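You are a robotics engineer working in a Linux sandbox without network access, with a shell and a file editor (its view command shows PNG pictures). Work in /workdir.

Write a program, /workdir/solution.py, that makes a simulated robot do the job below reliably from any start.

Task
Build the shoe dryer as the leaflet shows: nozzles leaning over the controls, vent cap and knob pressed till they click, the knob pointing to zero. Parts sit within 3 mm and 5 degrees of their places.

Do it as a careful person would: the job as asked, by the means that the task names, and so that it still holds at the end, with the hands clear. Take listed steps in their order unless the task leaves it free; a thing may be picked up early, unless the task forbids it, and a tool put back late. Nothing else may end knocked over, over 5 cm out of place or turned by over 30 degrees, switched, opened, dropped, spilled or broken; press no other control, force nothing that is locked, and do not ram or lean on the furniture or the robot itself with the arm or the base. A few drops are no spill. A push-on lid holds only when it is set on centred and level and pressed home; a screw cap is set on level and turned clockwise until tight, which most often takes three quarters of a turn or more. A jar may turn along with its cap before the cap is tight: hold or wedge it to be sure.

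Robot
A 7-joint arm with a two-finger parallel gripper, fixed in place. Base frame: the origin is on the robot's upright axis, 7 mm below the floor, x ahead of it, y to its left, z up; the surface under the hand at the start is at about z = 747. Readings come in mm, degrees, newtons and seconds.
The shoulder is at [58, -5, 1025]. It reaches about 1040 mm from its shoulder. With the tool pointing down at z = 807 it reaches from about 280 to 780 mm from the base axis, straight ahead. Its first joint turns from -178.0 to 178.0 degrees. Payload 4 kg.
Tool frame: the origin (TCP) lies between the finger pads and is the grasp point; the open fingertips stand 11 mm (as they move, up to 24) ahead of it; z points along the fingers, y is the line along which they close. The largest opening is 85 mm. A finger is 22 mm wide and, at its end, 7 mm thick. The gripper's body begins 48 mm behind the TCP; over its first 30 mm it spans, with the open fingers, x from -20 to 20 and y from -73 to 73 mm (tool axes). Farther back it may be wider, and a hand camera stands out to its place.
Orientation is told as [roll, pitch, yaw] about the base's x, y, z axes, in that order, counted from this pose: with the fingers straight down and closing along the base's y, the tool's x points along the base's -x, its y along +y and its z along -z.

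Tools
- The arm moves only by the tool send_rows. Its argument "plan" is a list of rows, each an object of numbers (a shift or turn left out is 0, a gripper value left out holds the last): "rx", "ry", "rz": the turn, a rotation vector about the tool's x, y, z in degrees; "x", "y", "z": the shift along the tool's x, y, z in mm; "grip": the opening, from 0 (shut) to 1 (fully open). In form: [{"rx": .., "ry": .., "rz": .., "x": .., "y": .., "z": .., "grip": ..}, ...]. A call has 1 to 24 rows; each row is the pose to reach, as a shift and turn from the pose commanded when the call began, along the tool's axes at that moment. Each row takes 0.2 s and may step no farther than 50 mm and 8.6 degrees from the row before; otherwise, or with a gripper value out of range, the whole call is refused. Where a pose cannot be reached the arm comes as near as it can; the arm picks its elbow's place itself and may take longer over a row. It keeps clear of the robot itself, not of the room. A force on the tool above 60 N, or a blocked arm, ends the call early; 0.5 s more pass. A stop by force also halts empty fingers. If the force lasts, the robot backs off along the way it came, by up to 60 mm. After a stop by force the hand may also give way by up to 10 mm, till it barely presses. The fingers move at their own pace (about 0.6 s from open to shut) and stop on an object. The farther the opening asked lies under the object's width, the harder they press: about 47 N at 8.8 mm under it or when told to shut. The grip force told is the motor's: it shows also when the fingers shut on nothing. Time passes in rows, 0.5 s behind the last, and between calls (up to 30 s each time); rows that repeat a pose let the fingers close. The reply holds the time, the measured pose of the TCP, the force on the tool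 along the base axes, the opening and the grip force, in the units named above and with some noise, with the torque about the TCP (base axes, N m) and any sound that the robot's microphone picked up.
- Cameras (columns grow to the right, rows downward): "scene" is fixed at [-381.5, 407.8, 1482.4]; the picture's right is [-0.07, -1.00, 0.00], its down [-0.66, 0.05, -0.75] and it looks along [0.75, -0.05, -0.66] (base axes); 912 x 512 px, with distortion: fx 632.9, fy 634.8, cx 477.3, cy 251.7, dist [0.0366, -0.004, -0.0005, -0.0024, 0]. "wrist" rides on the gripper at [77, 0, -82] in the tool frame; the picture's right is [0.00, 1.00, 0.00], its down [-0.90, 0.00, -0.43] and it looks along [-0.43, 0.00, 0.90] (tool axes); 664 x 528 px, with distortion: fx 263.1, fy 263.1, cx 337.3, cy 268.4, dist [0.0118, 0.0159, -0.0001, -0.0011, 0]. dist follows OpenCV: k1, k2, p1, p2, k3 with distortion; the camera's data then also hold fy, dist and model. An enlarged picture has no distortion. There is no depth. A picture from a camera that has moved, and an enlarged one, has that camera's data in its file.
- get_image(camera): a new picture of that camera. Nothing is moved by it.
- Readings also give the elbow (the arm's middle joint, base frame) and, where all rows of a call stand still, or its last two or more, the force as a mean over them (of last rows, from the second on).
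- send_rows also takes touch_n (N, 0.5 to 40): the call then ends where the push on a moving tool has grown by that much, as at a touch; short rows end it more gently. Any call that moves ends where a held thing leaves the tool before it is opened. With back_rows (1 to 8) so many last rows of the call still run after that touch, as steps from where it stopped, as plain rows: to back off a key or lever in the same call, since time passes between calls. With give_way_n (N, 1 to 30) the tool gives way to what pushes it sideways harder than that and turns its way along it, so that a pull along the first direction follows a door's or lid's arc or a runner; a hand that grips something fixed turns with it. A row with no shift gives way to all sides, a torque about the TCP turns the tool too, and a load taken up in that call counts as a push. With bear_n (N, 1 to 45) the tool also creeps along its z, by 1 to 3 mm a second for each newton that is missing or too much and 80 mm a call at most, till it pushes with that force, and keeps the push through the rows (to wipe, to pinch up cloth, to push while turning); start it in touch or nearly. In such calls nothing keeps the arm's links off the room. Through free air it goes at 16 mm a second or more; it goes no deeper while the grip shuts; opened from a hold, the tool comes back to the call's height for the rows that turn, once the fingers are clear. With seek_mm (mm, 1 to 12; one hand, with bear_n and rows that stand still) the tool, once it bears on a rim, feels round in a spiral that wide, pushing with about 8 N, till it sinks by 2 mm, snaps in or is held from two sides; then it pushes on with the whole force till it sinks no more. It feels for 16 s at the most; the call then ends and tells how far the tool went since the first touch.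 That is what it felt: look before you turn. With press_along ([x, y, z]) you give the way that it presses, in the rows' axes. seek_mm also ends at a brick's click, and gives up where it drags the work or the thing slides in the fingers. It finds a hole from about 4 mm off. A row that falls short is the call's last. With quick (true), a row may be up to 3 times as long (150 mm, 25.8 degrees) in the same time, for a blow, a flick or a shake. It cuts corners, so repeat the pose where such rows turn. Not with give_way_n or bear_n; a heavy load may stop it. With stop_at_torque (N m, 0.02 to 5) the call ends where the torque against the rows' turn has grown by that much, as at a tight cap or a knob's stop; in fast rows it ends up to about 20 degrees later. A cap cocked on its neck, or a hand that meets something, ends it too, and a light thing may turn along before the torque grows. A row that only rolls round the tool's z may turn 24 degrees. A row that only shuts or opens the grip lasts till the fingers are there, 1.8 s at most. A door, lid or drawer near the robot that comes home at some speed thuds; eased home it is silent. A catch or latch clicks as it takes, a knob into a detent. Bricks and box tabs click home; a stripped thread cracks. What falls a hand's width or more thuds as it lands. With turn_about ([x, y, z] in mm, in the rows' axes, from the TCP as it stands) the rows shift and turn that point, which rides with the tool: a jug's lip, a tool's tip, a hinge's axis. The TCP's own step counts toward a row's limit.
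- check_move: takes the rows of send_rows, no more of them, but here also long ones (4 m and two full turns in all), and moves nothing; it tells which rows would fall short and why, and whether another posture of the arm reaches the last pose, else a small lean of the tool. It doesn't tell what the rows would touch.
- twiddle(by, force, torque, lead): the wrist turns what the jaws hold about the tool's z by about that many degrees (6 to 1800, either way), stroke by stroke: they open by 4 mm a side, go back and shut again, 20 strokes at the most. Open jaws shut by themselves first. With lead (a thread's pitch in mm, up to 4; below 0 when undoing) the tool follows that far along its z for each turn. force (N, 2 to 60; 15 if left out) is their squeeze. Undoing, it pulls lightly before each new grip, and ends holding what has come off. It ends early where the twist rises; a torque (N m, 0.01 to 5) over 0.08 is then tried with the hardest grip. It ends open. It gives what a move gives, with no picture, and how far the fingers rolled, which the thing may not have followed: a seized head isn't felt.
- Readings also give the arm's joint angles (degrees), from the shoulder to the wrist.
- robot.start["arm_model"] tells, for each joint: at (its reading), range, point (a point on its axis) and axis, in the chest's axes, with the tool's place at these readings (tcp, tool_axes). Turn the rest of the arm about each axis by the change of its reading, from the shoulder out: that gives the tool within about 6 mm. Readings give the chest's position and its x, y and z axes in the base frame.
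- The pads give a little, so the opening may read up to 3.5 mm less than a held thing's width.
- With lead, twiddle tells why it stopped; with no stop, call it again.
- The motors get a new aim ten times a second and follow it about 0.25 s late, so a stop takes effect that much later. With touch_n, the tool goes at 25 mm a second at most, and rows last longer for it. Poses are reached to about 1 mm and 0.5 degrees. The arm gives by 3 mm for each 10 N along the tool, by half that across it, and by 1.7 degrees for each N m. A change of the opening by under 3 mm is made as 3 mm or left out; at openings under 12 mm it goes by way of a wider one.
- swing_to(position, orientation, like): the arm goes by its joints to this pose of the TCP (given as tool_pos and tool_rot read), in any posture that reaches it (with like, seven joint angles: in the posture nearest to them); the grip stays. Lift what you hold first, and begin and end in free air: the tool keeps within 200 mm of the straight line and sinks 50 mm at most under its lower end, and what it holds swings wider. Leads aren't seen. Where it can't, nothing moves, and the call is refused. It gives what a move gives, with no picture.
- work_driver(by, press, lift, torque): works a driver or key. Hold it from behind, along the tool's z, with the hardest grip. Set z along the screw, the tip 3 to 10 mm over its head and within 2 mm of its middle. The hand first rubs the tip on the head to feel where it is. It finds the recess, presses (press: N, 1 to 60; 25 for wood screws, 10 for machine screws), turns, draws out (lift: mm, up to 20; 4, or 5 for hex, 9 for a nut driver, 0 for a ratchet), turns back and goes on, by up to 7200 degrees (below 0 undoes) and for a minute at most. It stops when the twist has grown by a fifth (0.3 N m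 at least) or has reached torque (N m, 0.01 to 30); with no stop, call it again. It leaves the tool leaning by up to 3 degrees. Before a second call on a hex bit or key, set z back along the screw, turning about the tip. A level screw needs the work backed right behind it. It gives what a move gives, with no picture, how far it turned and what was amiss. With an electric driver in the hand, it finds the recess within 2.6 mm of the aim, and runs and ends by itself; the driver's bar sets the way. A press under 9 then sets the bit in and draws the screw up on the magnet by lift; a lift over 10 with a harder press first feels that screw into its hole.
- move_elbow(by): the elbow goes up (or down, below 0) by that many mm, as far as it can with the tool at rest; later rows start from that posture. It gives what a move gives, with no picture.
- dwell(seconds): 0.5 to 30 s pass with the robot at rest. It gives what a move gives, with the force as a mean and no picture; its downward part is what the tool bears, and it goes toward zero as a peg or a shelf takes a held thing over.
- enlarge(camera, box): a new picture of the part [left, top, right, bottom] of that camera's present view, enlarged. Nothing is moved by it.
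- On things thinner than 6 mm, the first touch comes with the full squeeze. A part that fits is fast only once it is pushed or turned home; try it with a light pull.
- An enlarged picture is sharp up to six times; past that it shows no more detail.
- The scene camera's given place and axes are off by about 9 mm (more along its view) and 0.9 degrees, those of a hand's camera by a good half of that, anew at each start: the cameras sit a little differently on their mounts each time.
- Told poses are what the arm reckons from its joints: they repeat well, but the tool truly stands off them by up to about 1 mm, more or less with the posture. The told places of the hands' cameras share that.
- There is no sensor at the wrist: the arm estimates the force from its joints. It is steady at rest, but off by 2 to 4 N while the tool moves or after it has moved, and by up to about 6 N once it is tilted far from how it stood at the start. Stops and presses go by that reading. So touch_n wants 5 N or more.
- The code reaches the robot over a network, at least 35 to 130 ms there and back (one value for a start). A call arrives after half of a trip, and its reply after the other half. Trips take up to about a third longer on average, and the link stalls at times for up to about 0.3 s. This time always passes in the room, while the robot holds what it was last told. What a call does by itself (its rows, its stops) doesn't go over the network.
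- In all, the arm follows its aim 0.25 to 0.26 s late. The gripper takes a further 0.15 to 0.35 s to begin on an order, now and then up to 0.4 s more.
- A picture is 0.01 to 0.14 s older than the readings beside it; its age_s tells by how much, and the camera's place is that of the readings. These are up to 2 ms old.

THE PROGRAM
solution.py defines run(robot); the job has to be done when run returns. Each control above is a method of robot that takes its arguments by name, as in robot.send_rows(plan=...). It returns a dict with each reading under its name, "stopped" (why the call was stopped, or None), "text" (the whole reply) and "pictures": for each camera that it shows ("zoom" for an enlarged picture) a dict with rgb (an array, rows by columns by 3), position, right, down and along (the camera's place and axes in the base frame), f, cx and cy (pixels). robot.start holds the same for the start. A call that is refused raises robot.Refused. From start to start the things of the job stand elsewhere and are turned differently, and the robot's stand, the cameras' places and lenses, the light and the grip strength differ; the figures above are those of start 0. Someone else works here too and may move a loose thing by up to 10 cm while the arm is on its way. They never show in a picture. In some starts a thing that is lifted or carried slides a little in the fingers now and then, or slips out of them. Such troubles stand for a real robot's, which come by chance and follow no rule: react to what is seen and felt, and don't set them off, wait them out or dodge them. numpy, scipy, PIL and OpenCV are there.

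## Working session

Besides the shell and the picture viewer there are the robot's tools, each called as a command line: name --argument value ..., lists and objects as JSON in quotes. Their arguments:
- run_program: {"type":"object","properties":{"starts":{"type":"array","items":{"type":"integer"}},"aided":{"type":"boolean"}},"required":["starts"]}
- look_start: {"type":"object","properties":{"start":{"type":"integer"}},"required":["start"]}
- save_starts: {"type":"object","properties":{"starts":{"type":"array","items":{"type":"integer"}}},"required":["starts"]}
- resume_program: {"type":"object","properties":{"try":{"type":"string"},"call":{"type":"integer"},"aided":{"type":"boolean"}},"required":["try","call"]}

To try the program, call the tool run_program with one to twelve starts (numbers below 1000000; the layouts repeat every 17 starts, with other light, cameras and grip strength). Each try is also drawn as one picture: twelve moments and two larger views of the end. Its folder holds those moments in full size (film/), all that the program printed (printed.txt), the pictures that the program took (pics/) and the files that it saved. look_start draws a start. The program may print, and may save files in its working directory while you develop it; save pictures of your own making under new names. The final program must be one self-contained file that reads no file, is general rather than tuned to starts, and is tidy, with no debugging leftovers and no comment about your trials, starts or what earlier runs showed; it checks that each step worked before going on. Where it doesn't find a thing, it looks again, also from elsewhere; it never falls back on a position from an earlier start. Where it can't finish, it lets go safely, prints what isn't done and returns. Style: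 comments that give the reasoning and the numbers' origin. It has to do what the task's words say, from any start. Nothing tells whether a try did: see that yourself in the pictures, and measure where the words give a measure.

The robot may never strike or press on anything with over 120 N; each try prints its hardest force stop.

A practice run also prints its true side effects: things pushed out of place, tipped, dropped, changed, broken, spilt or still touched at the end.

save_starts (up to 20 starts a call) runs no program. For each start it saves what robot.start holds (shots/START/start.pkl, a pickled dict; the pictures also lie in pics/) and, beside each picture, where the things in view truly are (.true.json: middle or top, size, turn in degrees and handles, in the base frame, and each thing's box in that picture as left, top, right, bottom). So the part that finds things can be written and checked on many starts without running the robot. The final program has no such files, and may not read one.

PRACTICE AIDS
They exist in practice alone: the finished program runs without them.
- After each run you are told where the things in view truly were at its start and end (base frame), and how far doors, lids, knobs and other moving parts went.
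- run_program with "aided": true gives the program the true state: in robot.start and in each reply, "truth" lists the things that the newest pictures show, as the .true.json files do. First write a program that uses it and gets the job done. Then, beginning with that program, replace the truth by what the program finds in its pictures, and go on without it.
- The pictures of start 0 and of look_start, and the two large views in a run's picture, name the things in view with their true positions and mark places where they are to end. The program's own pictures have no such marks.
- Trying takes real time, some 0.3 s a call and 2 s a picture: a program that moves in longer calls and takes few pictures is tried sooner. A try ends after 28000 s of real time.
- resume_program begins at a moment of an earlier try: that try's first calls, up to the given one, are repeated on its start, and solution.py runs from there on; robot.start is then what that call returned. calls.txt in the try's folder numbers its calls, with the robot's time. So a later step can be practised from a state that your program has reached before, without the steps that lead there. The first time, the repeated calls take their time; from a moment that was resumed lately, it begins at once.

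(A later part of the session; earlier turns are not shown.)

run_program --starts '[1,4,5,6,11,13,19,24,26]' --aided true

```text
start 1: the program ran to its end; ended at 26 s after 15 calls; force stops 0; side effects: none; picture: runs/006_start1/film.png
truly, at the start (base frame, mm): dryer base middle [668.0, 238.0, 783.0], turned 32.0 degrees; drip collar middle [614.0, 474.0, 746.0], turned -49.0 degrees; air duct middle [322.0, 499.0, 791.0], turned -138.0 degrees; nozzle middle [322.0, 391.0, 775.0], turned -15.0 degrees; drip collar middle [740.0, -189.0, 746.0], turned 161.0 degrees; air duct middle [865.0, 177.0, 791.0], turned -27.0 degrees; nozzle middle [672.0, 31.0, 775.0], turned 180.0 degrees; duct bridge middle [449.0, 253.0, 750.0], turned -56.0 degrees; air filter middle [445.0, 516.0, 767.0], turned -57.0 degrees; cedar puck middle [564.0, 75.0, 750.0], turned -124.0 degrees; vent cap middle [831.0, -28.0, 747.0], turned -103.0 degrees; timer knob middle [519.0, 414.0, 748.0], turned -179.0 degrees
truly, at the end (base frame, mm): dryer base middle [668.0, 238.0, 783.0], turned 32.0 degrees; drip collar middle [614.0, 474.0, 746.0], turned -49.0 degrees; air duct middle [322.0, 499.0, 791.0], turned -138.0 degrees; nozzle middle [322.0, 391.0, 775.0], turned -15.0 degrees; drip collar middle [740.0, -189.0, 746.0], turned 161.0 degrees; air duct middle [865.0, 177.0, 791.0], turned -27.0 degrees; nozzle middle [672.0, 31.0, 775.0], turned 180.0 degrees; duct bridge middle [449.0, 253.0, 750.0], turned -56.0 degrees; air filter middle [445.0, 516.0, 767.0], turned -57.0 degrees; cedar puck middle [564.0, 75.0, 750.0], turned -124.0 degrees; vent cap middle [831.0, -28.0, 747.0], turned -103.0 degrees; timer knob middle [519.0, 414.0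, 748.0], turned -179.0 degrees
swing [ 0.  -0.3  0.1] [-0.1 -0.1 -0.1] [-55.  13. -53.  74.  14.  83. -11.] [-15.   8.   0.  75.  -0.  82. -90.] 8.3 None 4.0
swing [-0.   0.6  0. ] [ 0.1 -0.2 -0.1] [-29.  16. -64.  74.  19.  84. -15.] [ 17.   8.   0.  75.  -0.  82. -90.] 10.4 None 6.2
swing [-0.  -0.  -0.4] [-0.1 -0.3  0.3] [  2.  18. -68.  74.  21.  85. -17.] [ 49.   8.   0.  75.  -0.  82. -90.] 12.8 None 8.1
swing [-0.4 -0.2 -0.1] [-0.1  0.2 -0.1] [ 33.  18. -69.  74.  21.  84. -17.] [ 81.   8.   0.  75.  -0.  82. -90.] 15.1 None 10.0
time: 15.1
tool_pos: [130.0, 444.3, 1179.9]
tool_rot: [0.1, 15.2, -98.9]
ft_force: [-0.6, 1.2, 1.4]
torque: [-0.12, 0.16, -0.12]
width: 85.1
gripper_force: 0.1
joint angles: [33.0, 17.5, -68.7, 74.1, 21.0, 84.4, -16.9]
elbow: [167.0, 57.9, 1427.8]
chest position: [-0.0, -0.0, 1025.0]
chest axes: [[1.0, 0.0001, 0.0], [-0.0001, 1.0, 0.0], [0.0, 0.0, 1.0]]
swing [0.3 0.  0.2] [-0.  -0.2 -0. ] [ -7.  31. -59. 103.  30.  64. -29.] [ 33.  19.   0. 104.  -0.  57. -90.] 17.9 None 12.1
row [-0.1 -0.2  0.6] [-0.1 -0.1 -0.1] [ -8.  30. -60. 101.  28.  66. -28.] [ 33.  18.   0. 102.  -0.  60. -90.] 19.3 None 12.8
row [-0.3  0.1  0.2] [-0.1 -0.2 -0.1] [ -7.  31. -59. 103.  30.  64. -29.] [ 33.  19.   0. 104.  -0.  57. -90.] 20.7 None 13.4
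row [ 0.1 -0.5  0.3] [-0.  -0.1 -0.1] [ -8.  29. -60. 101.  28.  66. -27.] [ 33.  18.   0. 102.  -0.  60. -90.] 22.1 None 14.3
row [ 0.  -0.5 -0.2] [-0.1 -0.2 -0.1] [ -7.  31. -59. 103.  30.  64. -29.] [ 33.  19.   0. 104.  -0.  57. -90.] 23.5 None 15.0
row [-0.2  0.3  0.2] [-0.1 -0.1 -0.1] [ -8.  30. -60. 101.  28.  66. -28.] [ 33.  18.   0. 102.  -0.  60. -90.] 24.9 None 15.6
row [-0.2  0.2  0. ] [-0.1 -0.2 -0.1] [ -7.  31. -59. 103.  30.  64. -29.] [ 33.  19.   0. 104.  -0.  57. -90.] 26.4 None 16.2

start 4: the program ran to its end; ended at 25 s after 15 calls; force stops 0; side effects: none; picture: runs/006_start4/film.png
truly, at the start (base frame, mm): dryer base middle [597.0, 34.0, 786.0], turned 98.0 degrees; drip collar middle [602.0, 312.0, 749.0], turned 178.0 degrees; air duct middle [577.0, 386.0, 795.0], turned 158.0 degrees; nozzle middle [424.0, 503.0, 778.0], turned -176.0 degrees; drip collar middle [435.0, -174.0, 749.0], turned 106.0 degrees; air duct middle [706.0, -398.0, 795.0], turned -95.0 degrees; nozzle middle [653.0, -208.0, 778.0], turned -120.0 degrees; duct bridge middle [392.0, 123.0, 753.0], turned -71.0 degrees; air filter middle [509.0, 363.0, 770.0], turned -80.0 degrees; cedar puck middle [724.0, 56.0, 753.0], turned -3.0 degrees; vent cap middle [743.0, -110.0, 751.0], turned -167.0 degrees; timer knob middle [354.0, 316.0, 751.0], turned -103.0 degrees
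truly, at the end (base frame, mm): dryer base middle [597.0, 34.0, 786.0], turned 98.0 degrees; drip collar middle [602.0, 312.0, 749.0], turned 178.0 degrees; air duct middle [577.0, 386.0, 795.0], turned 158.0 degrees; nozzle middle [424.0, 503.0, 778.0], turned -176.0 degrees; drip collar middle [435.0, -174.0, 749.0], turned 106.0 degrees; air duct middle [706.0, -398.0, 795.0], turned -95.0 degrees; nozzle middle [653.0, -208.0, 778.0], turned -120.0 degrees; duct bridge middle [392.0, 123.0, 753.0], turned -71.0 degrees; air filter middle [509.0, 363.0, 770.0], turned -80.0 degrees; cedar puck middle [724.0, 56.0, 753.0], turned -3.0 degrees; vent cap middle [743.0, -110.0, 751.0], turned -167.0 degrees; timer knob middle [354.0, 316.0, 751.0], turned -103.0 degrees; leaflet middle [852.0, 116.0, 875.0], turned -81.0 degrees
swing [ 0.3 -0.1  0.2] [ 0.2 -0.1  0. ] [-64.  10. -32.  74.   7.  82.  -5.] [-38.   8.   0.  75.   0.  82. -90.] 7.4 None 3.0
swing [-0.3  0.2 -0.1] [ 0.   0.1 -0.1] [-49.  15. -59.  74.  16.  83. -13.] [ -6.   8.   0.  75.   0.  82. -90.] 9.5 None 4.8
swing [-0.2  0.5 -0.2] [ 0.  -0.2  0.2] [-20.  17. -66.  74.  20.  84. -16.] [ 26.   8.   0.  75.   0.  82. -90.] 11.7 None 6.4
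swing [-0.6 -0.2 -0.3] [ 0.  -0.2 -0. ] [ 10.  19. -71.  74.  23.  85. -18.] [ 58.   8.   0.  75.   0.  82. -90.] 13.9 None 8.1
time: 13.9
tool_pos: [297.9, 381.4, 1179.7]
tool_rot: [0.0, 14.8, -122.0]
ft_force: [2.1, 2.4, -0.2]
torque: [-0.2, 0.17, 0.11]
width: 85.2
gripper_force: 0.0
joint angles: [9.5, 18.7, -70.9, 73.7, 22.6, 85.4, -18.2]
elbow: [189.1, 11.8, 1425.1]
chest position: [0.0, -0.1, 1024.9]
chest axes: [[1.0, 0.0001, 0.0], [-0.0001, 1.0, 0.0], [0.0, 0.0, 1.0]]
swing [-0.4 -0.2 -0.4] [ 0.   0.2 -0.1] [-25.  27. -50. 103.  24.  60. -23.] [ 10.  19.   0. 104.  -0.  57. -90.] 16.4 None 10.0
row [-0.4 -0.2  0.4] [-0.1  0.2 -0.1] [-26.  25. -51. 101.  22.  64. -22.] [ 10.  18.   0. 102.  -0.  60. -90.] 17.8 None 10.7
row [ 0.3 -0.2 -0.1] [-0.1  0.2 -0.1] [-26.  28. -51. 103.  24.  61. -24.] [ 10.  19.   0. 104.  -0.  57. -90.] 19.2 None 11.5
row [-0.2  0.5  0.5] [-0.1  0.3 -0.1] [-27.  26. -52. 101.  22.  64. -22.] [ 10.  18.   0. 102.  -0.  60. -90.] 20.6 None 12.3
row [-0.1  0.2 -0.2] [-0.1  0.2 -0.1] [-25.  27. -50. 103.  24.  61. -24.] [ 10.  19.   0. 104.  -0.  57. -90.] 22.0 None 12.9
row [-0.5 -0.1  0.2] [-0.1  0.3 -0.1] [-26.  26. -51. 101.  22.  64. -22.] [ 10.  18.   0. 102.  -0.  60. -90.] 23.3 None 13.5
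row [-0.5  0.6 -0.4] [-0.1  0.2 -0.1] [-25.  27. -50. 103.  24.  60. -23.] [ 10.  19.   0. 104.  -0.  57. -90.] 24.7 None 14.0

start 5: the program ran to its end; ended at 25 s after 15 calls; force stops 0; side effects: none; picture: runs/006_start5/film.png
truly, at the start (base frame, mm): dryer base middle [560.0, 283.0, 775.0], turned -67.0 degrees; drip collar middle [285.0, 390.0, 738.0], turned -45.0 degrees; nozzle middle [314.0, 519.0, 767.0], turned -70.0 degrees; drip collar middle [711.0, 141.0, 738.0], turned 39.0 degrees; air duct middle [665.0, 44.0, 783.0], turned -130.0 degrees; nozzle middle [591.0, -22.0, 767.0], turned 32.0 degrees; duct bridge middle [381.0, 243.0, 745.0], turned -59.0 degrees; air filter middle [376.0, 593.0, 759.0], turned -58.0 degrees; cedar puck middle [807.0, 197.0, 742.0], turned 78.0 degrees; vent cap middle [902.0, 142.0, 739.0], turned -53.0 degrees; timer knob middle [445.0, 525.0, 740.0], turned -14.0 degrees
truly, at the end (base frame, mm): dryer base middle [560.0, 283.0, 775.0], turned -67.0 degrees; drip collar middle [285.0, 390.0, 738.0], turned -45.0 degrees; air duct middle [478.0, 456.0, 783.0], turned 70.0 degrees; nozzle middle [314.0, 519.0, 767.0], turned -70.0 degrees; drip collar middle [711.0, 141.0, 738.0], turned 39.0 degrees; air duct middle [665.0, 44.0, 783.0], turned -130.0 degrees; nozzle middle [591.0, -22.0, 767.0], turned 32.0 degrees; duct bridge middle [381.0, 243.0, 745.0], turned -59.0 degrees; cedar puck middle [807.0, 197.0, 742.0], turned 78.0 degrees; vent cap middle [902.0, 142.0, 739.0], turned -53.0 degrees; timer knob middle [445.0, 525.0, 740.0], turned -14.0 degrees
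swing [0.5 0.4 0.4] [ 0.1 -0.3  0.2] [-54.  13. -50.  74.  12.  83. -10.] [-16.   8.   0.  75.   0.  82. -90.] 7.8 None 3.4
swing [-0.1  0.5  0. ] [-0.2 -0.2 -0. ] [-28.  16. -62.  74.  18.  84. -14.] [ 16.   8.   0.  75.   0.  82. -90.] 9.9 None 6.1
swing [-0.2  0.2 -0.3] [-0.1  0.2  0. ] [ -0.  18. -69.  74.  21.  85. -17.] [ 48.   8.   0.  75.   0.  82. -90.] 12.0 None 8.0
swing [-0.1 -0.3  0.3] [ 0.  -0.  -0.1] [ 32.  18. -69.  74.  21.  85. -17.] [ 80.   8.   0.  75.   0.  82. -90.] 14.3 None 9.9
time: 14.3
tool_pos: [138.0, 442.9, 1180.3]
tool_rot: [0.0, 15.0, -99.9]
ft_force: [-0.7, -1.6, 0.3]
torque: [0.39, -0.14, 0.02]
width: 85.3
gripper_force: 0.0
joint angles: [32.0, 18.0, -69.1, 73.7, 21.3, 84.9, -17.0]
elbow: [170.2, 57.9, 1427.1]
chest position: [0.1, -0.2, 1024.8]
chest axes: [[1.0, 0.0001, 0.0], [-0.0001, 1.0, 0.0], [0.0, 0.0, 1.0]]
swing [ 0.3  0.1 -0.2] [-0.1  0.1  0. ] [ -8.  31. -59. 103.  30.  63. -29.] [ 32.  19.   0. 104.  -0.  57. -90.] 16.9 None 11.9
row [ 0.1 -0.2  0.6] [-0.1  0.1  0. ] [ -9.  29. -60. 101.  28.  66. -27.] [ 32.  18.   0. 102.  -0.  60. -90.] 18.3 None 12.5
row [-0.1 -0.2  0. ] [-0.1  0.  -0.1] [ -8.  30. -58. 103.  29.  63. -29.] [ 32.  19.   0. 104.  -0.  57. -90.] 19.7 None 13.2
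row [0.1 0.3 0.2] [-0.1  0.  -0.1] [ -8.  29. -59. 101.  27.  66. -27.] [ 32.  18.   0. 102.  -0.  60. -90.] 21.1 None 14.0
row [ 0.4 -0.1  0. ] [-0.1  0.  -0.1] [ -8.  31. -59. 103.  30.  63. -29.] [ 32.  19.   0. 104.  -0.  57. -90.] 22.4 None 14.7
row [-0.3 -0.1  0.4] [-0.2  0.1  0. ] [ -9.  29. -60. 101.  28.  66. -28.] [ 32.  18.   0. 102.  -0.  60. -90.] 23.8 None 15.3
row [-0.1 -0.2 -0.3] [-0.1  0.  -0.1] [ -8.  31. -58. 103.  29.  63. -29.] [ 32.  19.   0. 104.  -0.  57. -90.] 25.2 None 15.9

start 6: the program ran to its end; ended at 25 s after 15 calls; force stops 0; side effects: none; picture: runs/006_start6/film.png
truly, at the start (base frame, mm): dryer base middle [570.0, 159.0, 778.0], turned 6.0 degrees; drip collar middle [535.0, 413.0, 741.0], turned -128.0 degrees; air duct middle [489.0, 281.0, 787.0], turned -106.0 degrees; nozzle middle [469.0, 568.0, 770.0], turned -59.0 degrees; drip collar middle [690.0, -110.0, 741.0], turned -170.0 degrees; air duct middle [393.0, -15.0, 787.0], turned -79.0 degrees; nozzle middle [478.0, -243.0, 770.0], turned -63.0 degrees; duct bridge middle [351.0, 133.0, 749.0], turned -75.0 degrees; air filter middle [443.0, 485.0, 762.0], turned -75.0 degrees; cedar puck middle [420.0, -100.0, 745.0], turned -168.0 degrees; vent cap middle [707.0, 19.0, 743.0], turned -159.0 degrees; timer knob middle [680.0, 529.0, 743.0], turned -174.0 degrees; leaflet middle [852.0, 189.0, 867.0], turned -67.0 degrees
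truly, at the end (base frame, mm): dryer base middle [570.0, 159.0, 778.0], turned 6.0 degrees; drip collar middle [535.0, 413.0, 741.0], turned -128.0 degrees; air duct middle [489.0, 281.0, 787.0], turned -106.0 degrees; drip collar middle [690.0, -110.0, 741.0], turned -170.0 degrees; air duct middle [393.0, -15.0, 787.0], turned -79.0 degrees; nozzle middle [478.0, -243.0, 770.0], turned -63.0 degrees; duct bridge middle [351.0, 133.0, 749.0], turned -75.0 degrees; cedar puck middle [420.0, -100.0, 745.0], turned -168.0 degrees; vent cap middle [707.0, 19.0, 743.0], turned -159.0 degrees; timer knob middle [680.0, 529.0, 743.0], turned -174.0 degrees; leaflet middle [852.0, 189.0, 867.0], turned -67.0 degrees
swing [ 0.5  0.5 -0.5] [ 0.1  0.1 -0.2] [-62.  10. -36.  74.   8.  82.  -6.] [-33.   8.   0.  75.   0.  82. -90.] 8.1 None 3.6
swing [ 0.3  0.4 -0.2] [ 0.   0.2 -0.1] [-40.  13. -51.  74.  13.  82. -10.] [ -1.   8.   0.  75.   0.  82. -90.] 10.0 None 5.5
swing [-0.5  0.3 -0.1] [-0.2 -0.   0.1] [-14.  16. -63.  74.  18.  84. -15.] [ 31.   8.   0.  75.   0.  82. -90.] 12.1 None 7.2
swing [-0.4  0.  -0.3] [-0.1 -0.2  0.1] [ 14.  19. -72.  74.  23.  86. -19.] [ 63.   8.   0.  75.  -0.  82. -90.] 14.1 None 8.8
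time: 14.1
tool_pos: [263.9, 401.0, 1179.7]
tool_rot: [0.1, 14.8, -117.1]
ft_force: [0.0, -0.5, -0.5]
torque: [0.26, -0.06, -0.05]
width: 85.2
gripper_force: 0.0
joint angles: [14.5, 19.1, -71.6, 73.6, 23.2, 85.7, -18.8]
elbow: [189.9, 24.1, 1423.9]
chest position: [-0.1, -0.1, 1024.9]
chest axes: [[1.0, 0.0001, 0.0], [-0.0001, 1.0, 0.0], [0.0, 0.0, 1.0]]
swing [-0.2 -0.6 -0.7] [0.1 0.  0.1] [-21.  28. -52. 103.  25.  61. -24.] [ 15.  19.   0. 104.  -0.  57. -90.] 16.6 None 10.7
row [ 0.2 -0.   0. ] [ 0.1 -0.  -0. ] [-22.  26. -52. 101.  23.  64. -23.] [ 15.  18.   0. 102.  -0.  60. -90.] 18.0 None 11.3
row [ 0.2  0.1 -0.1] [ 0.1 -0.  -0. ] [-21.  28. -51. 103.  24.  61. -24.] [ 15.  19.   0. 104.  -0.  57. -90.] 19.3 None 11.9
row [ 0.  -0.2  0. ] [ 0.1  0.1 -0. ] [-22.  26. -52. 101.  23.  64. -22.] [ 15.  18.   0. 102.  -0.  60. -90.] 20.7 None 12.8
row [ 0.2 -0.2  0.2] [ 0.1 -0.  -0. ] [-21.  28. -51. 103.  24.  61. -24.] [ 15.  19.   0. 104.  -0.  57. -90.] 22.0 None 13.4
row [-0.1  0.3  0.1] [ 0.1  0.1 -0. ] [-22.  26. -53. 101.  23.  64. -23.] [ 15.  18.   0. 102.  -0.  60. -90.] 23.4 None 14.0
row [0.  0.4 0.2] [ 0.1 -0.  -0. ] [-21.  28. -51. 103.  24.  61. -24.] [ 15.  19.   0. 104.  -0.  57. -90.] 24.7 None 14.6

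start 11: the program ran to its end; ended at 26 s after 15 calls; force stops 0; side effects: none; picture: runs/006_start11/film.png
truly, at the start (base frame, mm): dryer base middle [430.0, 467.0, 788.0], turned -128.0 degrees; drip collar middle [177.0, 566.0, 751.0], turned -154.0 degrees; air duct middle [307.0, 613.0, 797.0], turned -64.0 degrees; nozzle middle [54.0, 741.0, 780.0], turned -11.0 degrees; drip collar middle [555.0, 345.0, 751.0], turned -133.0 degrees; air duct middle [758.0, 348.0, 797.0], turned -151.0 degrees; nozzle middle [562.0, 138.0, 780.0], turned 172.0 degrees; duct bridge middle [378.0, 259.0, 755.0], turned -41.0 degrees; air filter middle [94.0, 614.0, 772.0], turned -33.0 degrees; cedar puck middle [555.0, 257.0, 755.0], turned -78.0 degrees; vent cap middle [642.0, 343.0, 753.0], turned 85.0 degrees; timer knob middle [-16.0, 656.0, 753.0], turned 157.0 degrees
truly, at the end (base frame, mm): dryer base middle [430.0, 467.0, 788.0], turned -128.0 degrees; drip collar middle [177.0, 566.0, 751.0], turned -154.0 degrees; air duct middle [307.0, 613.0, 797.0], turned -64.0 degrees; nozzle middle [54.0, 741.0, 780.0], turned -11.0 degrees; drip collar middle [555.0, 345.0, 751.0], turned -133.0 degrees; air duct middle [758.0, 348.0, 797.0], turned -151.0 degrees; nozzle middle [562.0, 138.0, 780.0], turned 172.0 degrees; duct bridge middle [378.0, 259.0, 755.0], turned -41.0 degrees; air filter middle [94.0, 614.0, 772.0], turned -33.0 degrees; cedar puck middle [555.0, 257.0, 755.0], turned -78.0 degrees; vent cap middle [642.0, 343.0, 753.0], turned 85.0 degrees; timer knob middle [-16.0, 656.0, 753.0], turned 157.0 degrees
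swing [ 0.4  0.1 -0.5] [-0.1  0.1 -0.3] [-30.  13. -52.  74.  13.  83. -10.] [  9.   8.   0.  75.   0.  82. -90.] 8.3 None 3.9
swing [-0.3  0.1 -0.1] [ 0.1 -0.  -0.2] [ -6.  17. -67.  74.  20.  84. -16.] [ 41.   8.   0.  75.   0.  82. -90.] 10.3 None 6.1
swing [-0.7  0.1  0.1] [0.1 0.1 0.1] [ 24.  18. -70.  74.  22.  85. -18.] [ 73.   8.   0.  75.  -0.  82. -90.] 12.6 None 8.1
swing [-0.6 -0.1  0.2] [-0.2  0.1  0.2] [ 57.  18. -69.  74.  22.  85. -18.] [105.   8.   0.  75.  -0.  82. -90.] 14.9 None 10.1
time: 14.9
tool_pos: [-57.1, 434.6, 1180.2]
tool_rot: [0.1, 15.1, -75.2]
ft_force: [0.1, -0.8, 0.7]
torque: [0.08, -0.09, -0.05]
width: 85.2
gripper_force: 0.0
joint angles: [57.1, 17.8, -69.1, 73.9, 21.5, 84.7, -17.5]
elbow: [135.1, 97.9, 1427.1]
chest position: [-0.2, -0.2, 1024.9]
chest axes: [[1.0, 0.0, 0.0], [0.0, 1.0, 0.0], [0.0, 0.0, 1.0]]
swing [ 0.6 -0.6 -0.6] [ 0.1 -0.1  0.1] [ 20.  29. -54. 103.  26.  62. -26.] [ 57.  19.   0. 104.  -0.  57. -90.] 17.5 None 12.1
row [-0.4  0.3  0. ] [-0.  0. -0.] [ 19.  27. -54. 101.  24.  65. -24.] [ 57.  18.   0. 102.  -0.  60. -90.] 18.9 None 12.7
row [ 0.2  0.  -0.4] [-0.  -0.1 -0. ] [ 19.  29. -54. 103.  26.  62. -26.] [ 57.  19.   0. 104.  -0.  57. -90.] 20.3 None 13.4
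row [ 0.2 -0.4  0.1] [-0.  0. -0.] [ 18.  27. -55. 101.  25.  65. -24.] [ 57.  18.   0. 102.  -0.  60. -90.] 21.7 None 14.3
row [ 0.1 -0.2 -0.5] [-0.  -0.1 -0. ] [ 20.  29. -54. 103.  26.  62. -26.] [ 57.  19.   0. 104.  -0.  57. -90.] 23.1 None 15.0
row [-0.5 -0.2  0.4] [-0.  0. -0.] [ 19.  27. -55. 101.  24.  65. -24.] [ 57.  18.   0. 102.  -0.  60. -90.] 24.5 None 15.6
row [-0.2  0.  -0.1] [-0.  -0.1 -0. ] [ 20.  29. -53. 103.  26.  62. -26.] [ 57.  19.   0. 104.  -0.  57. -90.] 25.9 None 16.2

start 13: the program ran to its end; ended at 27 s after 15 calls; force stops 0; side effects: none; picture: runs/006_start13/film.png
truly, at the start (base frame, mm): dryer base middle [476.0, 205.0, 783.0], turned -74.0 degrees; drip collar middle [595.0, 346.0, 746.0], turned -81.0 degrees; air duct middle [445.0, 438.0, 791.0], turned -53.0 degrees; nozzle middle [592.0, 564.0, 775.0], turned 73.0 degrees; drip collar middle [645.0, 58.0, 746.0], turned -169.0 degrees; air duct middle [385.0, -64.0, 791.0], turned -11.0 degrees; nozzle middle [536.0, -55.0, 775.0], turned -74.0 degrees; duct bridge middle [279.0, 148.0, 751.0], turned -79.0 degrees; air filter middle [398.0, 532.0, 767.0], turned -80.0 degrees; cedar puck middle [643.0, -166.0, 750.0], turned -109.0 degrees; vent cap middle [358.0, 88.0, 747.0], turned 105.0 degrees; timer knob middle [455.0, 640.0, 748.0], turned -23.0 degrees; leaflet middle [788.0, 271.0, 872.0], turned -73.0 degrees
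truly, at the end (base frame, mm): dryer base middle [476.0, 205.0, 783.0], turned -74.0 degrees; drip collar middle [595.0, 346.0, 746.0], turned -81.0 degrees; air duct middle [445.0, 438.0, 791.0], turned -53.0 degrees; nozzle middle [592.0, 564.0, 775.0], turned 73.0 degrees; drip collar middle [645.0, 58.0, 746.0], turned -169.0 degrees; air duct middle [385.0, -64.0, 791.0], turned -11.0 degrees; nozzle middle [536.0, -55.0, 775.0], turned -74.0 degrees; duct bridge middle [279.0, 148.0, 751.0], turned -79.0 degrees; air filter middle [398.0, 532.0, 767.0], turned -80.0 degrees; cedar puck middle [643.0, -166.0, 750.0], turned -109.0 degrees; vent cap middle [358.0, 88.0, 747.0], turned 105.0 degrees; timer knob middle [455.0, 640.0, 748.0], turned -23.0 degrees; leaflet middle [788.0, 271.0, 872.0], turned -73.0 degrees
swing [ 0.4  0.  -0.5] [ 0.1  0.  -0.2] [-88.  20. -75.  74.  25.  86. -20.] [-38.   8.   0.  75.   0.  82. -90.] 8.8 None 3.7
swing [-0.1  0.6 -0.2] [-0.  -0.1  0. ] [-54.  18. -70.  74.  22.  85. -18.] [ -6.   8.   0.  75.   0.  82. -90.] 11.1 None 5.8
swing [-0.2  0.2  0.4] [-0.3  0.  -0.1] [-21.  18. -68.  74.  21.  85. -17.] [ 26.   8.   0.  75.   0.  82. -90.] 13.5 None 7.8
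swing [-0.7 -0.  -0.2] [ 0.  -0.1 -0. ] [  9.  19. -71.  74.  23.  85. -18.] [ 58.   8.   0.  75.  -0.  82. -90.] 15.9 None 9.6
time: 15.9
tool_pos: [297.8, 381.6, 1179.8]
tool_rot: [0.0, 14.9, -122.0]
ft_force: [1.9, 1.2, 0.3]
torque: [-0.04, 0.21, 0.16]
width: 85.0
gripper_force: 0.1
joint angles: [9.4, 18.8, -71.2, 73.7, 22.8, 85.4, -18.4]
elbow: [190.1, 12.1, 1425.0]
chest position: [-0.1, -0.1, 1024.8]
chest axes: [[1.0, 0.0, 0.0], [0.0, 1.0, 0.0], [0.0, 0.0, 1.0]]
swing [-0.3  0.1 -0.4] [0.2 0.  0.2] [-25.  27. -50. 103.  24.  61. -23.] [ 10.  19.   0. 104.  -0.  57. -90.] 18.4 None 11.6
row [-0.5  0.1  0.6] [0.1 0.  0.1] [-26.  26. -51. 101.  22.  64. -22.] [ 10.  18.   0. 102.  -0.  60. -90.] 19.8 None 12.1
row [0.1 0.6 0. ] [0.1 0.  0.1] [-25.  27. -49. 103.  23.  61. -23.] [ 10.  19.   0. 104.  -0.  57. -90.] 21.2 None 12.6
row [-0.2  0.2  0.3] [0.1 0.  0.1] [-26.  26. -51. 101.  22.  64. -22.] [ 10.  18.   0. 102.  -0.  60. -90.] 22.6 None 13.5
row [ 0.3 -0.1  0.3] [0.1 0.  0.1] [-25.  27. -50. 103.  24.  61. -23.] [ 10.  19.   0. 104.  -0.  57. -90.] 24.0 None 14.1
row [-0.  -0.3  0.3] [0.1 0.  0.1] [-26.  26. -51. 101.  22.  64. -22.] [ 10.  18.   0. 102.  -0.  60. -90.] 25.4 None 14.8
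row [-0.1  0.3 -0.3] [0.1 0.  0.1] [-25.  27. -50. 103.  23.  61. -23.] [ 10.  19.   0. 104.  -0.  57. -90.] 26.8 None 15.3

start 19: the program ran to its end; ended at 25 s after 15 calls; force stops 0; side effects: none; picture: runs/006_start19/film.png
truly, at the start (base frame, mm): dryer base middle [421.0, 431.0, 784.0], turned -48.0 degrees; drip collar middle [264.0, 820.0, 747.0], turned -120.0 degrees; air duct middle [202.0, 460.0, 792.0], turned -57.0 degrees; nozzle middle [312.0, 592.0, 776.0], turned 27.0 degrees; drip collar middle [670.0, 120.0, 747.0], turned -98.0 degrees; air duct middle [545.0, 183.0, 792.0], turned 47.0 degrees; nozzle middle [618.0, 364.0, 776.0], turned 149.0 degrees; duct bridge middle [330.0, 342.0, 756.0], turned -46.0 degrees; air filter middle [222.0, 645.0, 768.0], turned -49.0 degrees; cedar puck middle [615.0, 247.0, 751.0], turned -134.0 degrees; vent cap middle [429.0, 188.0, 748.0], turned -151.0 degrees; timer knob middle [486.0, 599.0, 749.0], turned 108.0 degrees
truly, at the end (base frame, mm): dryer base middle [421.0, 431.0, 784.0], turned -48.0 degrees; air duct middle [202.0, 460.0, 792.0], turned -57.0 degrees; nozzle middle [312.0, 592.0, 776.0], turned 27.0 degrees; drip collar middle [670.0, 120.0, 747.0], turned -98.0 degrees; air duct middle [545.0, 183.0, 792.0], turned 47.0 degrees; nozzle middle [618.0, 364.0, 776.0], turned 149.0 degrees; duct bridge middle [330.0, 342.0, 756.0], turned -46.0 degrees; cedar puck middle [615.0, 247.0, 751.0], turned -134.0 degrees; vent cap middle [429.0, 188.0, 748.0], turned -151.0 degrees
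swing [-0.  -0.3  0.2] [ 0.2 -0.2 -0.2] [-50.  15. -58.  74.  16.  84. -12.] [ -7.   8.   0.  75.  -0.  82. -90.] 6.6 None 2.8
swing [0.1 0.3 0. ] [ 0.1 -0.3 -0.2] [-21.  17. -66.  74.  20.  85. -16.] [ 25.   8.   0.  75.  -0.  82. -90.] 8.9 None 4.8
swing [0.  0.4 0.1] [0.  0.2 0.2] [  8.  19. -71.  74.  23.  85. -18.] [ 57.   8.   0.  75.  -0.  82. -90.] 11.2 None 6.5
swing [-0.6  0.2  0.1] [-0.3 -0.   0.1] [ 41.  18. -69.  74.  22.  85. -18.] [ 89.   8.   0.  75.  -0.  82. -90.] 13.6 None 8.5
time: 13.6
tool_pos: [67.3, 450.1, 1180.1]
tool_rot: [0.3, 15.0, -91.1]
ft_force: [-0.4, -0.9, -1.1]
torque: [0.38, -0.08, 0.07]
width: 85.1
gripper_force: 0.2
joint angles: [41.3, 18.1, -69.4, 73.8, 22.0, 85.0, -17.9]
elbow: [160.0, 75.0, 1427.3]
chest position: [-0.0, 0.1, 1024.7]
chest axes: [[1.0, 0.0, 0.0], [0.0, 1.0, 0.0], [0.0, 0.0, 1.0]]
swing [ 0.5 -0.1  0.1] [-0.  -0.1 -0.1] [  7.  27. -48. 103.  23.  60. -22.] [ 41.  19.   0. 104.  -0.  57. -90.] 16.2 None 10.6
row [-0.2  0.5  0.2] [-0.   0.  -0.1] [  5.  26. -50. 101.  22.  64. -22.] [ 41.  18.   0. 102.  -0.  60. -90.] 17.6 None 11.3
row [ 0.4  0.1 -0.4] [-0.1 -0.1 -0.1] [  6.  27. -49. 103.  23.  61. -23.] [ 41.  19.   0. 104.  -0.  57. -90.] 18.9 None 12.0
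row [-0.4  0.1  0.1] [-0.1  0.  -0.2] [  6.  25. -50. 101.  22.  64. -21.] [ 41.  18.   0. 102.  -0.  60. -90.] 20.3 None 12.9
row [ 0.3 -0.2 -0.4] [-0.  -0.1 -0.2] [  7.  27. -48. 103.  23.  60. -22.] [ 41.  19.   0. 104.  -0.  57. -90.] 21.8 None 13.5
row [0.  0.5 0.4] [-0.1  0.  -0.2] [  6.  25. -49. 101.  21.  64. -21.] [ 41.  18.   0. 102.  -0.  60. -90.] 23.2 None 14.1
row [ 0.4  0.1 -0.1] [-0.  -0.1 -0.2] [  7.  27. -48. 103.  23.  60. -22.] [ 41.  19.   0. 104.  -0.  57. -90.] 24.6 None 14.8

start 24: the program ran to its end; ended at 21 s after 14 calls; force stops 0; side effects: none; picture: runs/006_start24/film.png
truly, at the start (base frame, mm): dryer base middle [509.0, 368.0, 778.0], turned 63.0 degrees; drip collar middle [323.0, 549.0, 741.0], turned -142.0 degrees; air duct middle [194.0, 415.0, 786.0], turned -45.0 degrees; nozzle middle [308.0, 663.0, 770.0], turned 55.0 degrees; drip collar middle [584.0, 181.0, 741.0], turned -41.0 degrees; air duct middle [315.0, 371.0, 786.0], turned -175.0 degrees; nozzle middle [644.0, 286.0, 770.0], turned -80.0 degrees; duct bridge middle [338.0, 248.0, 750.0], turned -32.0 degrees; air filter middle [120.0, 577.0, 762.0], turned -31.0 degrees; cedar puck middle [724.0, 113.0, 745.0], turned -173.0 degrees; vent cap middle [729.0, 333.0, 742.0], turned 47.0 degrees; timer knob middle [44.0, 507.0, 743.0], turned -45.0 degrees
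truly, at the end (base frame, mm): dryer base middle [509.0, 368.0, 778.0], turned 63.0 degrees; drip collar middle [323.0, 549.0, 741.0], turned -142.0 degrees; air duct middle [194.0, 415.0, 786.0], turned -45.0 degrees; nozzle middle [308.0, 663.0, 770.0], turned 55.0 degrees; drip collar middle [584.0, 181.0, 741.0], turned -41.0 degrees; air duct middle [315.0, 371.0, 786.0], turned -175.0 degrees; nozzle middle [644.0, 286.0, 770.0], turned -80.0 degrees; duct bridge middle [338.0, 248.0, 750.0], turned -32.0 degrees; air filter middle [120.0, 577.0, 762.0], turned -31.0 degrees; cedar puck middle [724.0, 113.0, 745.0], turned -173.0 degrees; vent cap middle [729.0, 333.0, 742.0], turned 47.0 degrees; timer knob middle [44.0, 507.0, 743.0], turned -45.0 degrees
swing [-0.  -0.9  0.1] [ 0.  -0.1 -0. ] [-30.  14. -56.  74.  14.  83. -12.] [ 11.   8.   0.  75.   0.  82. -90.] 6.0 None 2.7
swing [-0.5  0.6 -0.2] [0.  0.  0.3] [ -6.  19. -72.  74.  23.  86. -19.] [ 43.   8.   0.  75.   0.  82. -90.] 8.1 None 4.5
swing [-0.4  0.2  0.2] [-0.1  0.1  0.2] [ 26.  19. -71.  74.  23.  85. -18.] [ 75.   8.   0.  75.   0.  82. -90.] 10.5 None 6.2
refused it found no way there; nothing moved
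time: 10.5
tool_pos: [176.1, 434.9, 1180.2]
tool_rot: [0.0, 15.1, -105.2]
ft_force: [-0.7, 0.2, -1.4]
torque: [0.08, -0.39, 0.0]
width: 85.2
gripper_force: 0.1
joint angles: [26.2, 18.6, -71.1, 73.9, 22.6, 85.1, -18.3]
elbow: [179.0, 47.8, 1426.0]
chest position: [0.0, -0.1, 1024.9]
chest axes: [[1.0, 0.0, 0.0], [0.0, 1.0, 0.0], [0.0, 0.0, 1.0]]
swing [ 0.3  0.  -0.3] [-0.1 -0.   0.1] [ 21.  30. -56. 103.  28.  62. -27.] [ 59.  19.   0. 104.  -0.  57. -90.] 12.8 None 8.2
row [-0.1  0.2  0.3] [-0.1  0.1  0.1] [ 20.  28. -57. 101.  26.  65. -26.] [ 59.  18.   0. 102.  -0.  60. -90.] 14.2 None 9.1
row [0.1 0.  0. ] [-0.1  0.  -0. ] [ 21.  29. -55. 103.  27.  62. -27.] [ 59.  19.   0. 104.  -0.  57. -90.] 15.7 None 9.7
row [-0.3  0.   0.3] [-0.1  0.1  0. ] [ 19.  28. -58. 101.  26.  65. -26.] [ 59.  18.   0. 102.  -0.  60. -90.] 17.1 None 10.4
row [-0.   0.4  0. ] [-0.1  0.  -0. ] [ 20.  30. -56. 103.  28.  62. -28.] [ 59.  19.   0. 104.  -0.  57. -90.] 18.5 None 11.0
row [0.4 0.1 0.3] [-0.2  0.1  0.1] [ 20.  28. -57. 101.  26.  65. -26.] [ 59.  18.   0. 102.  -0.  60. -90.] 19.9 None 11.9
row [-0.   0.3  0.1] [-0.1  0.  -0. ] [ 21.  30. -56. 103.  28.  62. -27.] [ 59.  19.   0. 104.  -0.  57. -90.] 21.3 None 12.5

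start 26: the program ran to its end; ended at 27 s after 15 calls; force stops 0; side effects: none; picture: runs/006_start26/film.png
truly, at the start (base frame, mm): dryer base middle [438.0, 431.0, 793.0], turned 68.0 degrees; drip collar middle [348.0, 589.0, 756.0], turned 179.0 degrees; air duct middle [262.0, 453.0, 801.0], turned -54.0 degrees; nozzle middle [180.0, 748.0, 785.0], turned -164.0 degrees; drip collar middle [531.0, 134.0, 756.0], turned 56.0 degrees; air duct middle [572.0, 317.0, 801.0], turned -95.0 degrees; nozzle middle [656.0, 304.0, 785.0], turned 138.0 degrees; duct bridge middle [342.0, 242.0, 765.0], turned -34.0 degrees; air filter middle [146.0, 560.0, 777.0], turned -34.0 degrees; cedar puck middle [675.0, 172.0, 760.0], turned 121.0 degrees; vent cap middle [766.0, 491.0, 757.0], turned 89.0 degrees; timer knob middle [172.0, 351.0, 758.0], turned -116.0 degrees
truly, at the end (base frame, mm): dryer base middle [438.0, 431.0, 793.0], turned 68.0 degrees; drip collar middle [348.0, 589.0, 756.0], turned 179.0 degrees; air duct middle [262.0, 453.0, 801.0], turned -54.0 degrees; nozzle middle [180.0, 748.0, 785.0], turned -164.0 degrees; drip collar middle [531.0, 134.0, 756.0], turned 56.0 degrees; air duct middle [572.0, 317.0, 801.0], turned -95.0 degrees; nozzle middle [656.0, 304.0, 785.0], turned 138.0 degrees; duct bridge middle [342.0, 242.0, 765.0], turned -34.0 degrees; air filter middle [146.0, 560.0, 777.0], turned -34.0 degrees; cedar puck middle [675.0, 172.0, 760.0], turned 121.0 degrees; vent cap middle [766.0, 491.0, 757.0], turned 89.0 degrees; timer knob middle [172.0, 351.0, 758.0], turned -116.0 degrees
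swing [ 0.2 -0.2 -0.1] [-0.   0.2  0.1] [-31.  12. -50.  74.  12.  82. -10.] [  8.   8.   0.  75.  -0.  82. -90.] 8.5 None 3.4
swing [-0.9  0.3  0.2] [-0.1 -0.1  0.1] [ -7.  17. -68.  74.  21.  85. -17.] [ 40.   8.   0.  75.  -0.  82. -90.] 10.5 None 5.1
swing [-0.5  0.1 -0.3] [-0.2  0.2  0.2] [ 24.  18. -69.  74.  22.  85. -18.] [ 72.   8.   0.  75.  -0.  82. -90.] 12.9 None 6.8
swing [-0.1  0.4 -0.2] [-0.2 -0.2 -0.2] [ 57.  18. -69.  74.  22.  85. -17.] [104.   8.   0.  75.   0.  82. -90.] 15.3 None 8.5
time: 15.3
tool_pos: [-49.0, 437.0, 1179.8]
tool_rot: [0.3, 14.8, -75.8]
ft_force: [-0.2, -1.0, -0.4]
torque: [0.42, -0.12, -0.16]
width: 85.1
gripper_force: 0.1
joint angles: [56.7, 18.0, -68.6, 73.6, 21.6, 85.1, -17.1]
elbow: [136.1, 99.0, 1426.8]
chest position: [0.0, 0.2, 1024.8]
chest axes: [[1.0, 0.0001, 0.0], [-0.0001, 1.0, 0.0], [0.0, 0.0, 1.0]]
swing [-0.1  0.2 -0.4] [-0.1 -0.2 -0.2] [ 19.  29. -54. 103.  26.  62. -26.] [ 56.  19.   0. 104.  -0.  57. -90.] 18.1 None 10.6
row [-0.5  0.1  0.3] [-0.2 -0.1 -0.2] [ 18.  27. -55. 101.  25.  65. -24.] [ 56.  18.   0. 102.  -0.  60. -90.] 19.5 None 11.2
row [ 0.   0.1 -0.3] [-0.2 -0.2 -0.2] [ 19.  29. -54. 103.  26.  62. -26.] [ 56.  19.   0. 104.  -0.  57. -90.] 20.9 None 11.8
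row [0.  0.5 0.2] [-0.2 -0.1 -0.2] [ 18.  27. -54. 101.  24.  65. -24.] [ 56.  18.   0. 102.  -0.  60. -90.] 22.4 None 12.8
row [-0.3  0.5 -0.2] [-0.2 -0.2 -0.2] [ 19.  29. -53. 103.  26.  62. -26.] [ 56.  19.   0. 104.  -0.  57. -90.] 23.8 None 13.4
row [ 0.4 -0.   0.3] [-0.2 -0.1 -0.2] [ 18.  28. -55. 101.  25.  65. -25.] [ 56.  18.   0. 102.  -0.  60. -90.] 25.2 None 14.0
row [ 0.4  0.3 -0.1] [-0.2 -0.2 -0.2] [ 19.  29. -54. 103.  26.  62. -26.] [ 56.  19.   0. 104.  -0.  57. -90.] 26.6 None 14.6
```

```bash
cd /workdir; ls runs; cat runs/*_start4/printed.txt | cut -c1-200; grep -h refused runs/*/printed.txt
```

```text
002_start0
003_start0
004_start16
005_start15
006_start1
006_start11
006_start13
006_start19
006_start24
006_start26
006_start4
006_start5
006_start6
swing [ 0.3 -0.1  0.2] [ 0.2 -0.1  0. ] [-64.  10. -32.  74.   7.  82.  -5.] [-38.   8.   0.  75.   0.  82. -90.] 7.4 None 3.0
swing [-0.3  0.2 -0.1] [ 0.   0.1 -0.1] [-49.  15. -59.  74.  16.  83. -13.] [ -6.   8.   0.  75.   0.  82. -90.] 9.5 None 4.8
swing [-0.2  0.5 -0.2] [ 0.  -0.2  0.2] [-20.  17. -66.  74.  20.  84. -16.] [ 26.   8.   0.  75.   0.  82. -90.] 11.7 None 6.4
swing [-0.6 -0.2 -0.3] [ 0.  -0.2 -0. ] [ 10.  19. -71.  74.  23.  85. -18.] [ 58.   8.   0.  75.   0.  82. -90.] 13.9 None 8.1
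time: 13.9
tool_pos: [297.9, 381.4, 1179.7]
tool_rot: [0.0, 14.8, -122.0]
ft_force: [2.1, 2.4, -0.2]
torque: [-0.2, 0.17, 0.11]
width: 85.2
gripper_force: 0.0
joint angles: [9.5, 18.7, -70.9, 73.7, 22.6, 85.4, -18.2]
elbow: [189.1, 11.8, 1425.1]
chest position: [0.0, -0.1, 1024.9]
chest axes: [[1.0, 0.0001, 0.0], [-0.0001, 1.0, 0.0], [0.0, 0.0, 1.0]]
swing [-0.4 -0.2 -0.4] [ 0.   0.2 -0.1] [-25.  27. -50. 103.  24.  60. -23.] [ 10.  19.   0. 104.  -0.  57. -90.] 16.4 None 10.0
row [-0.4 -0.2  0.4] [-0.1  0.2 -0.1] [-26.  25. -51. 101.  22.  64. -22.] [ 10.  18.   0. 102.  -0.  60. -90.] 17.8 None 10.7
row [ 0.3 -0.2 -0.1] [-0.1  0.2 -0.1] [-26.  28. -51. 103.  24.  61. -24.] [ 10.  19.   0. 104.  -0.  57. -90.] 19.2 None 11.5
row [-0.2  0.5  0.5] [-0.1  0.3 -0.1] [-27.  26. -52. 101.  22.  64. -22.] [ 10.  18.   0. 102.  -0.  60. -90.] 20.6 None 12.3
row [-0.1  0.2 -0.2] [-0.1  0.2 -0.1] [-25.  27. -50. 103.  24.  61. -24.] [ 10.  19.   0. 104.  -0.  57. -90.] 22.0 None 12.9
row [-0.5 -0.1  0.2] [-0.1  0.3 -0.1] [-26.  26. -51. 101.  22.  64. -22.] [ 10.  18.   0. 102.  -0.  60. -90.] 23.3 None 13.5
row [-0.5  0.6 -0.4] [-0.1  0.2 -0.1] [-25.  27. -50. 103.  24.  60. -23.] [ 10.  19.   0. 104.  -0.  57. -90.] 24.7 None 14.0
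refused it found no way there; nothing moved
```

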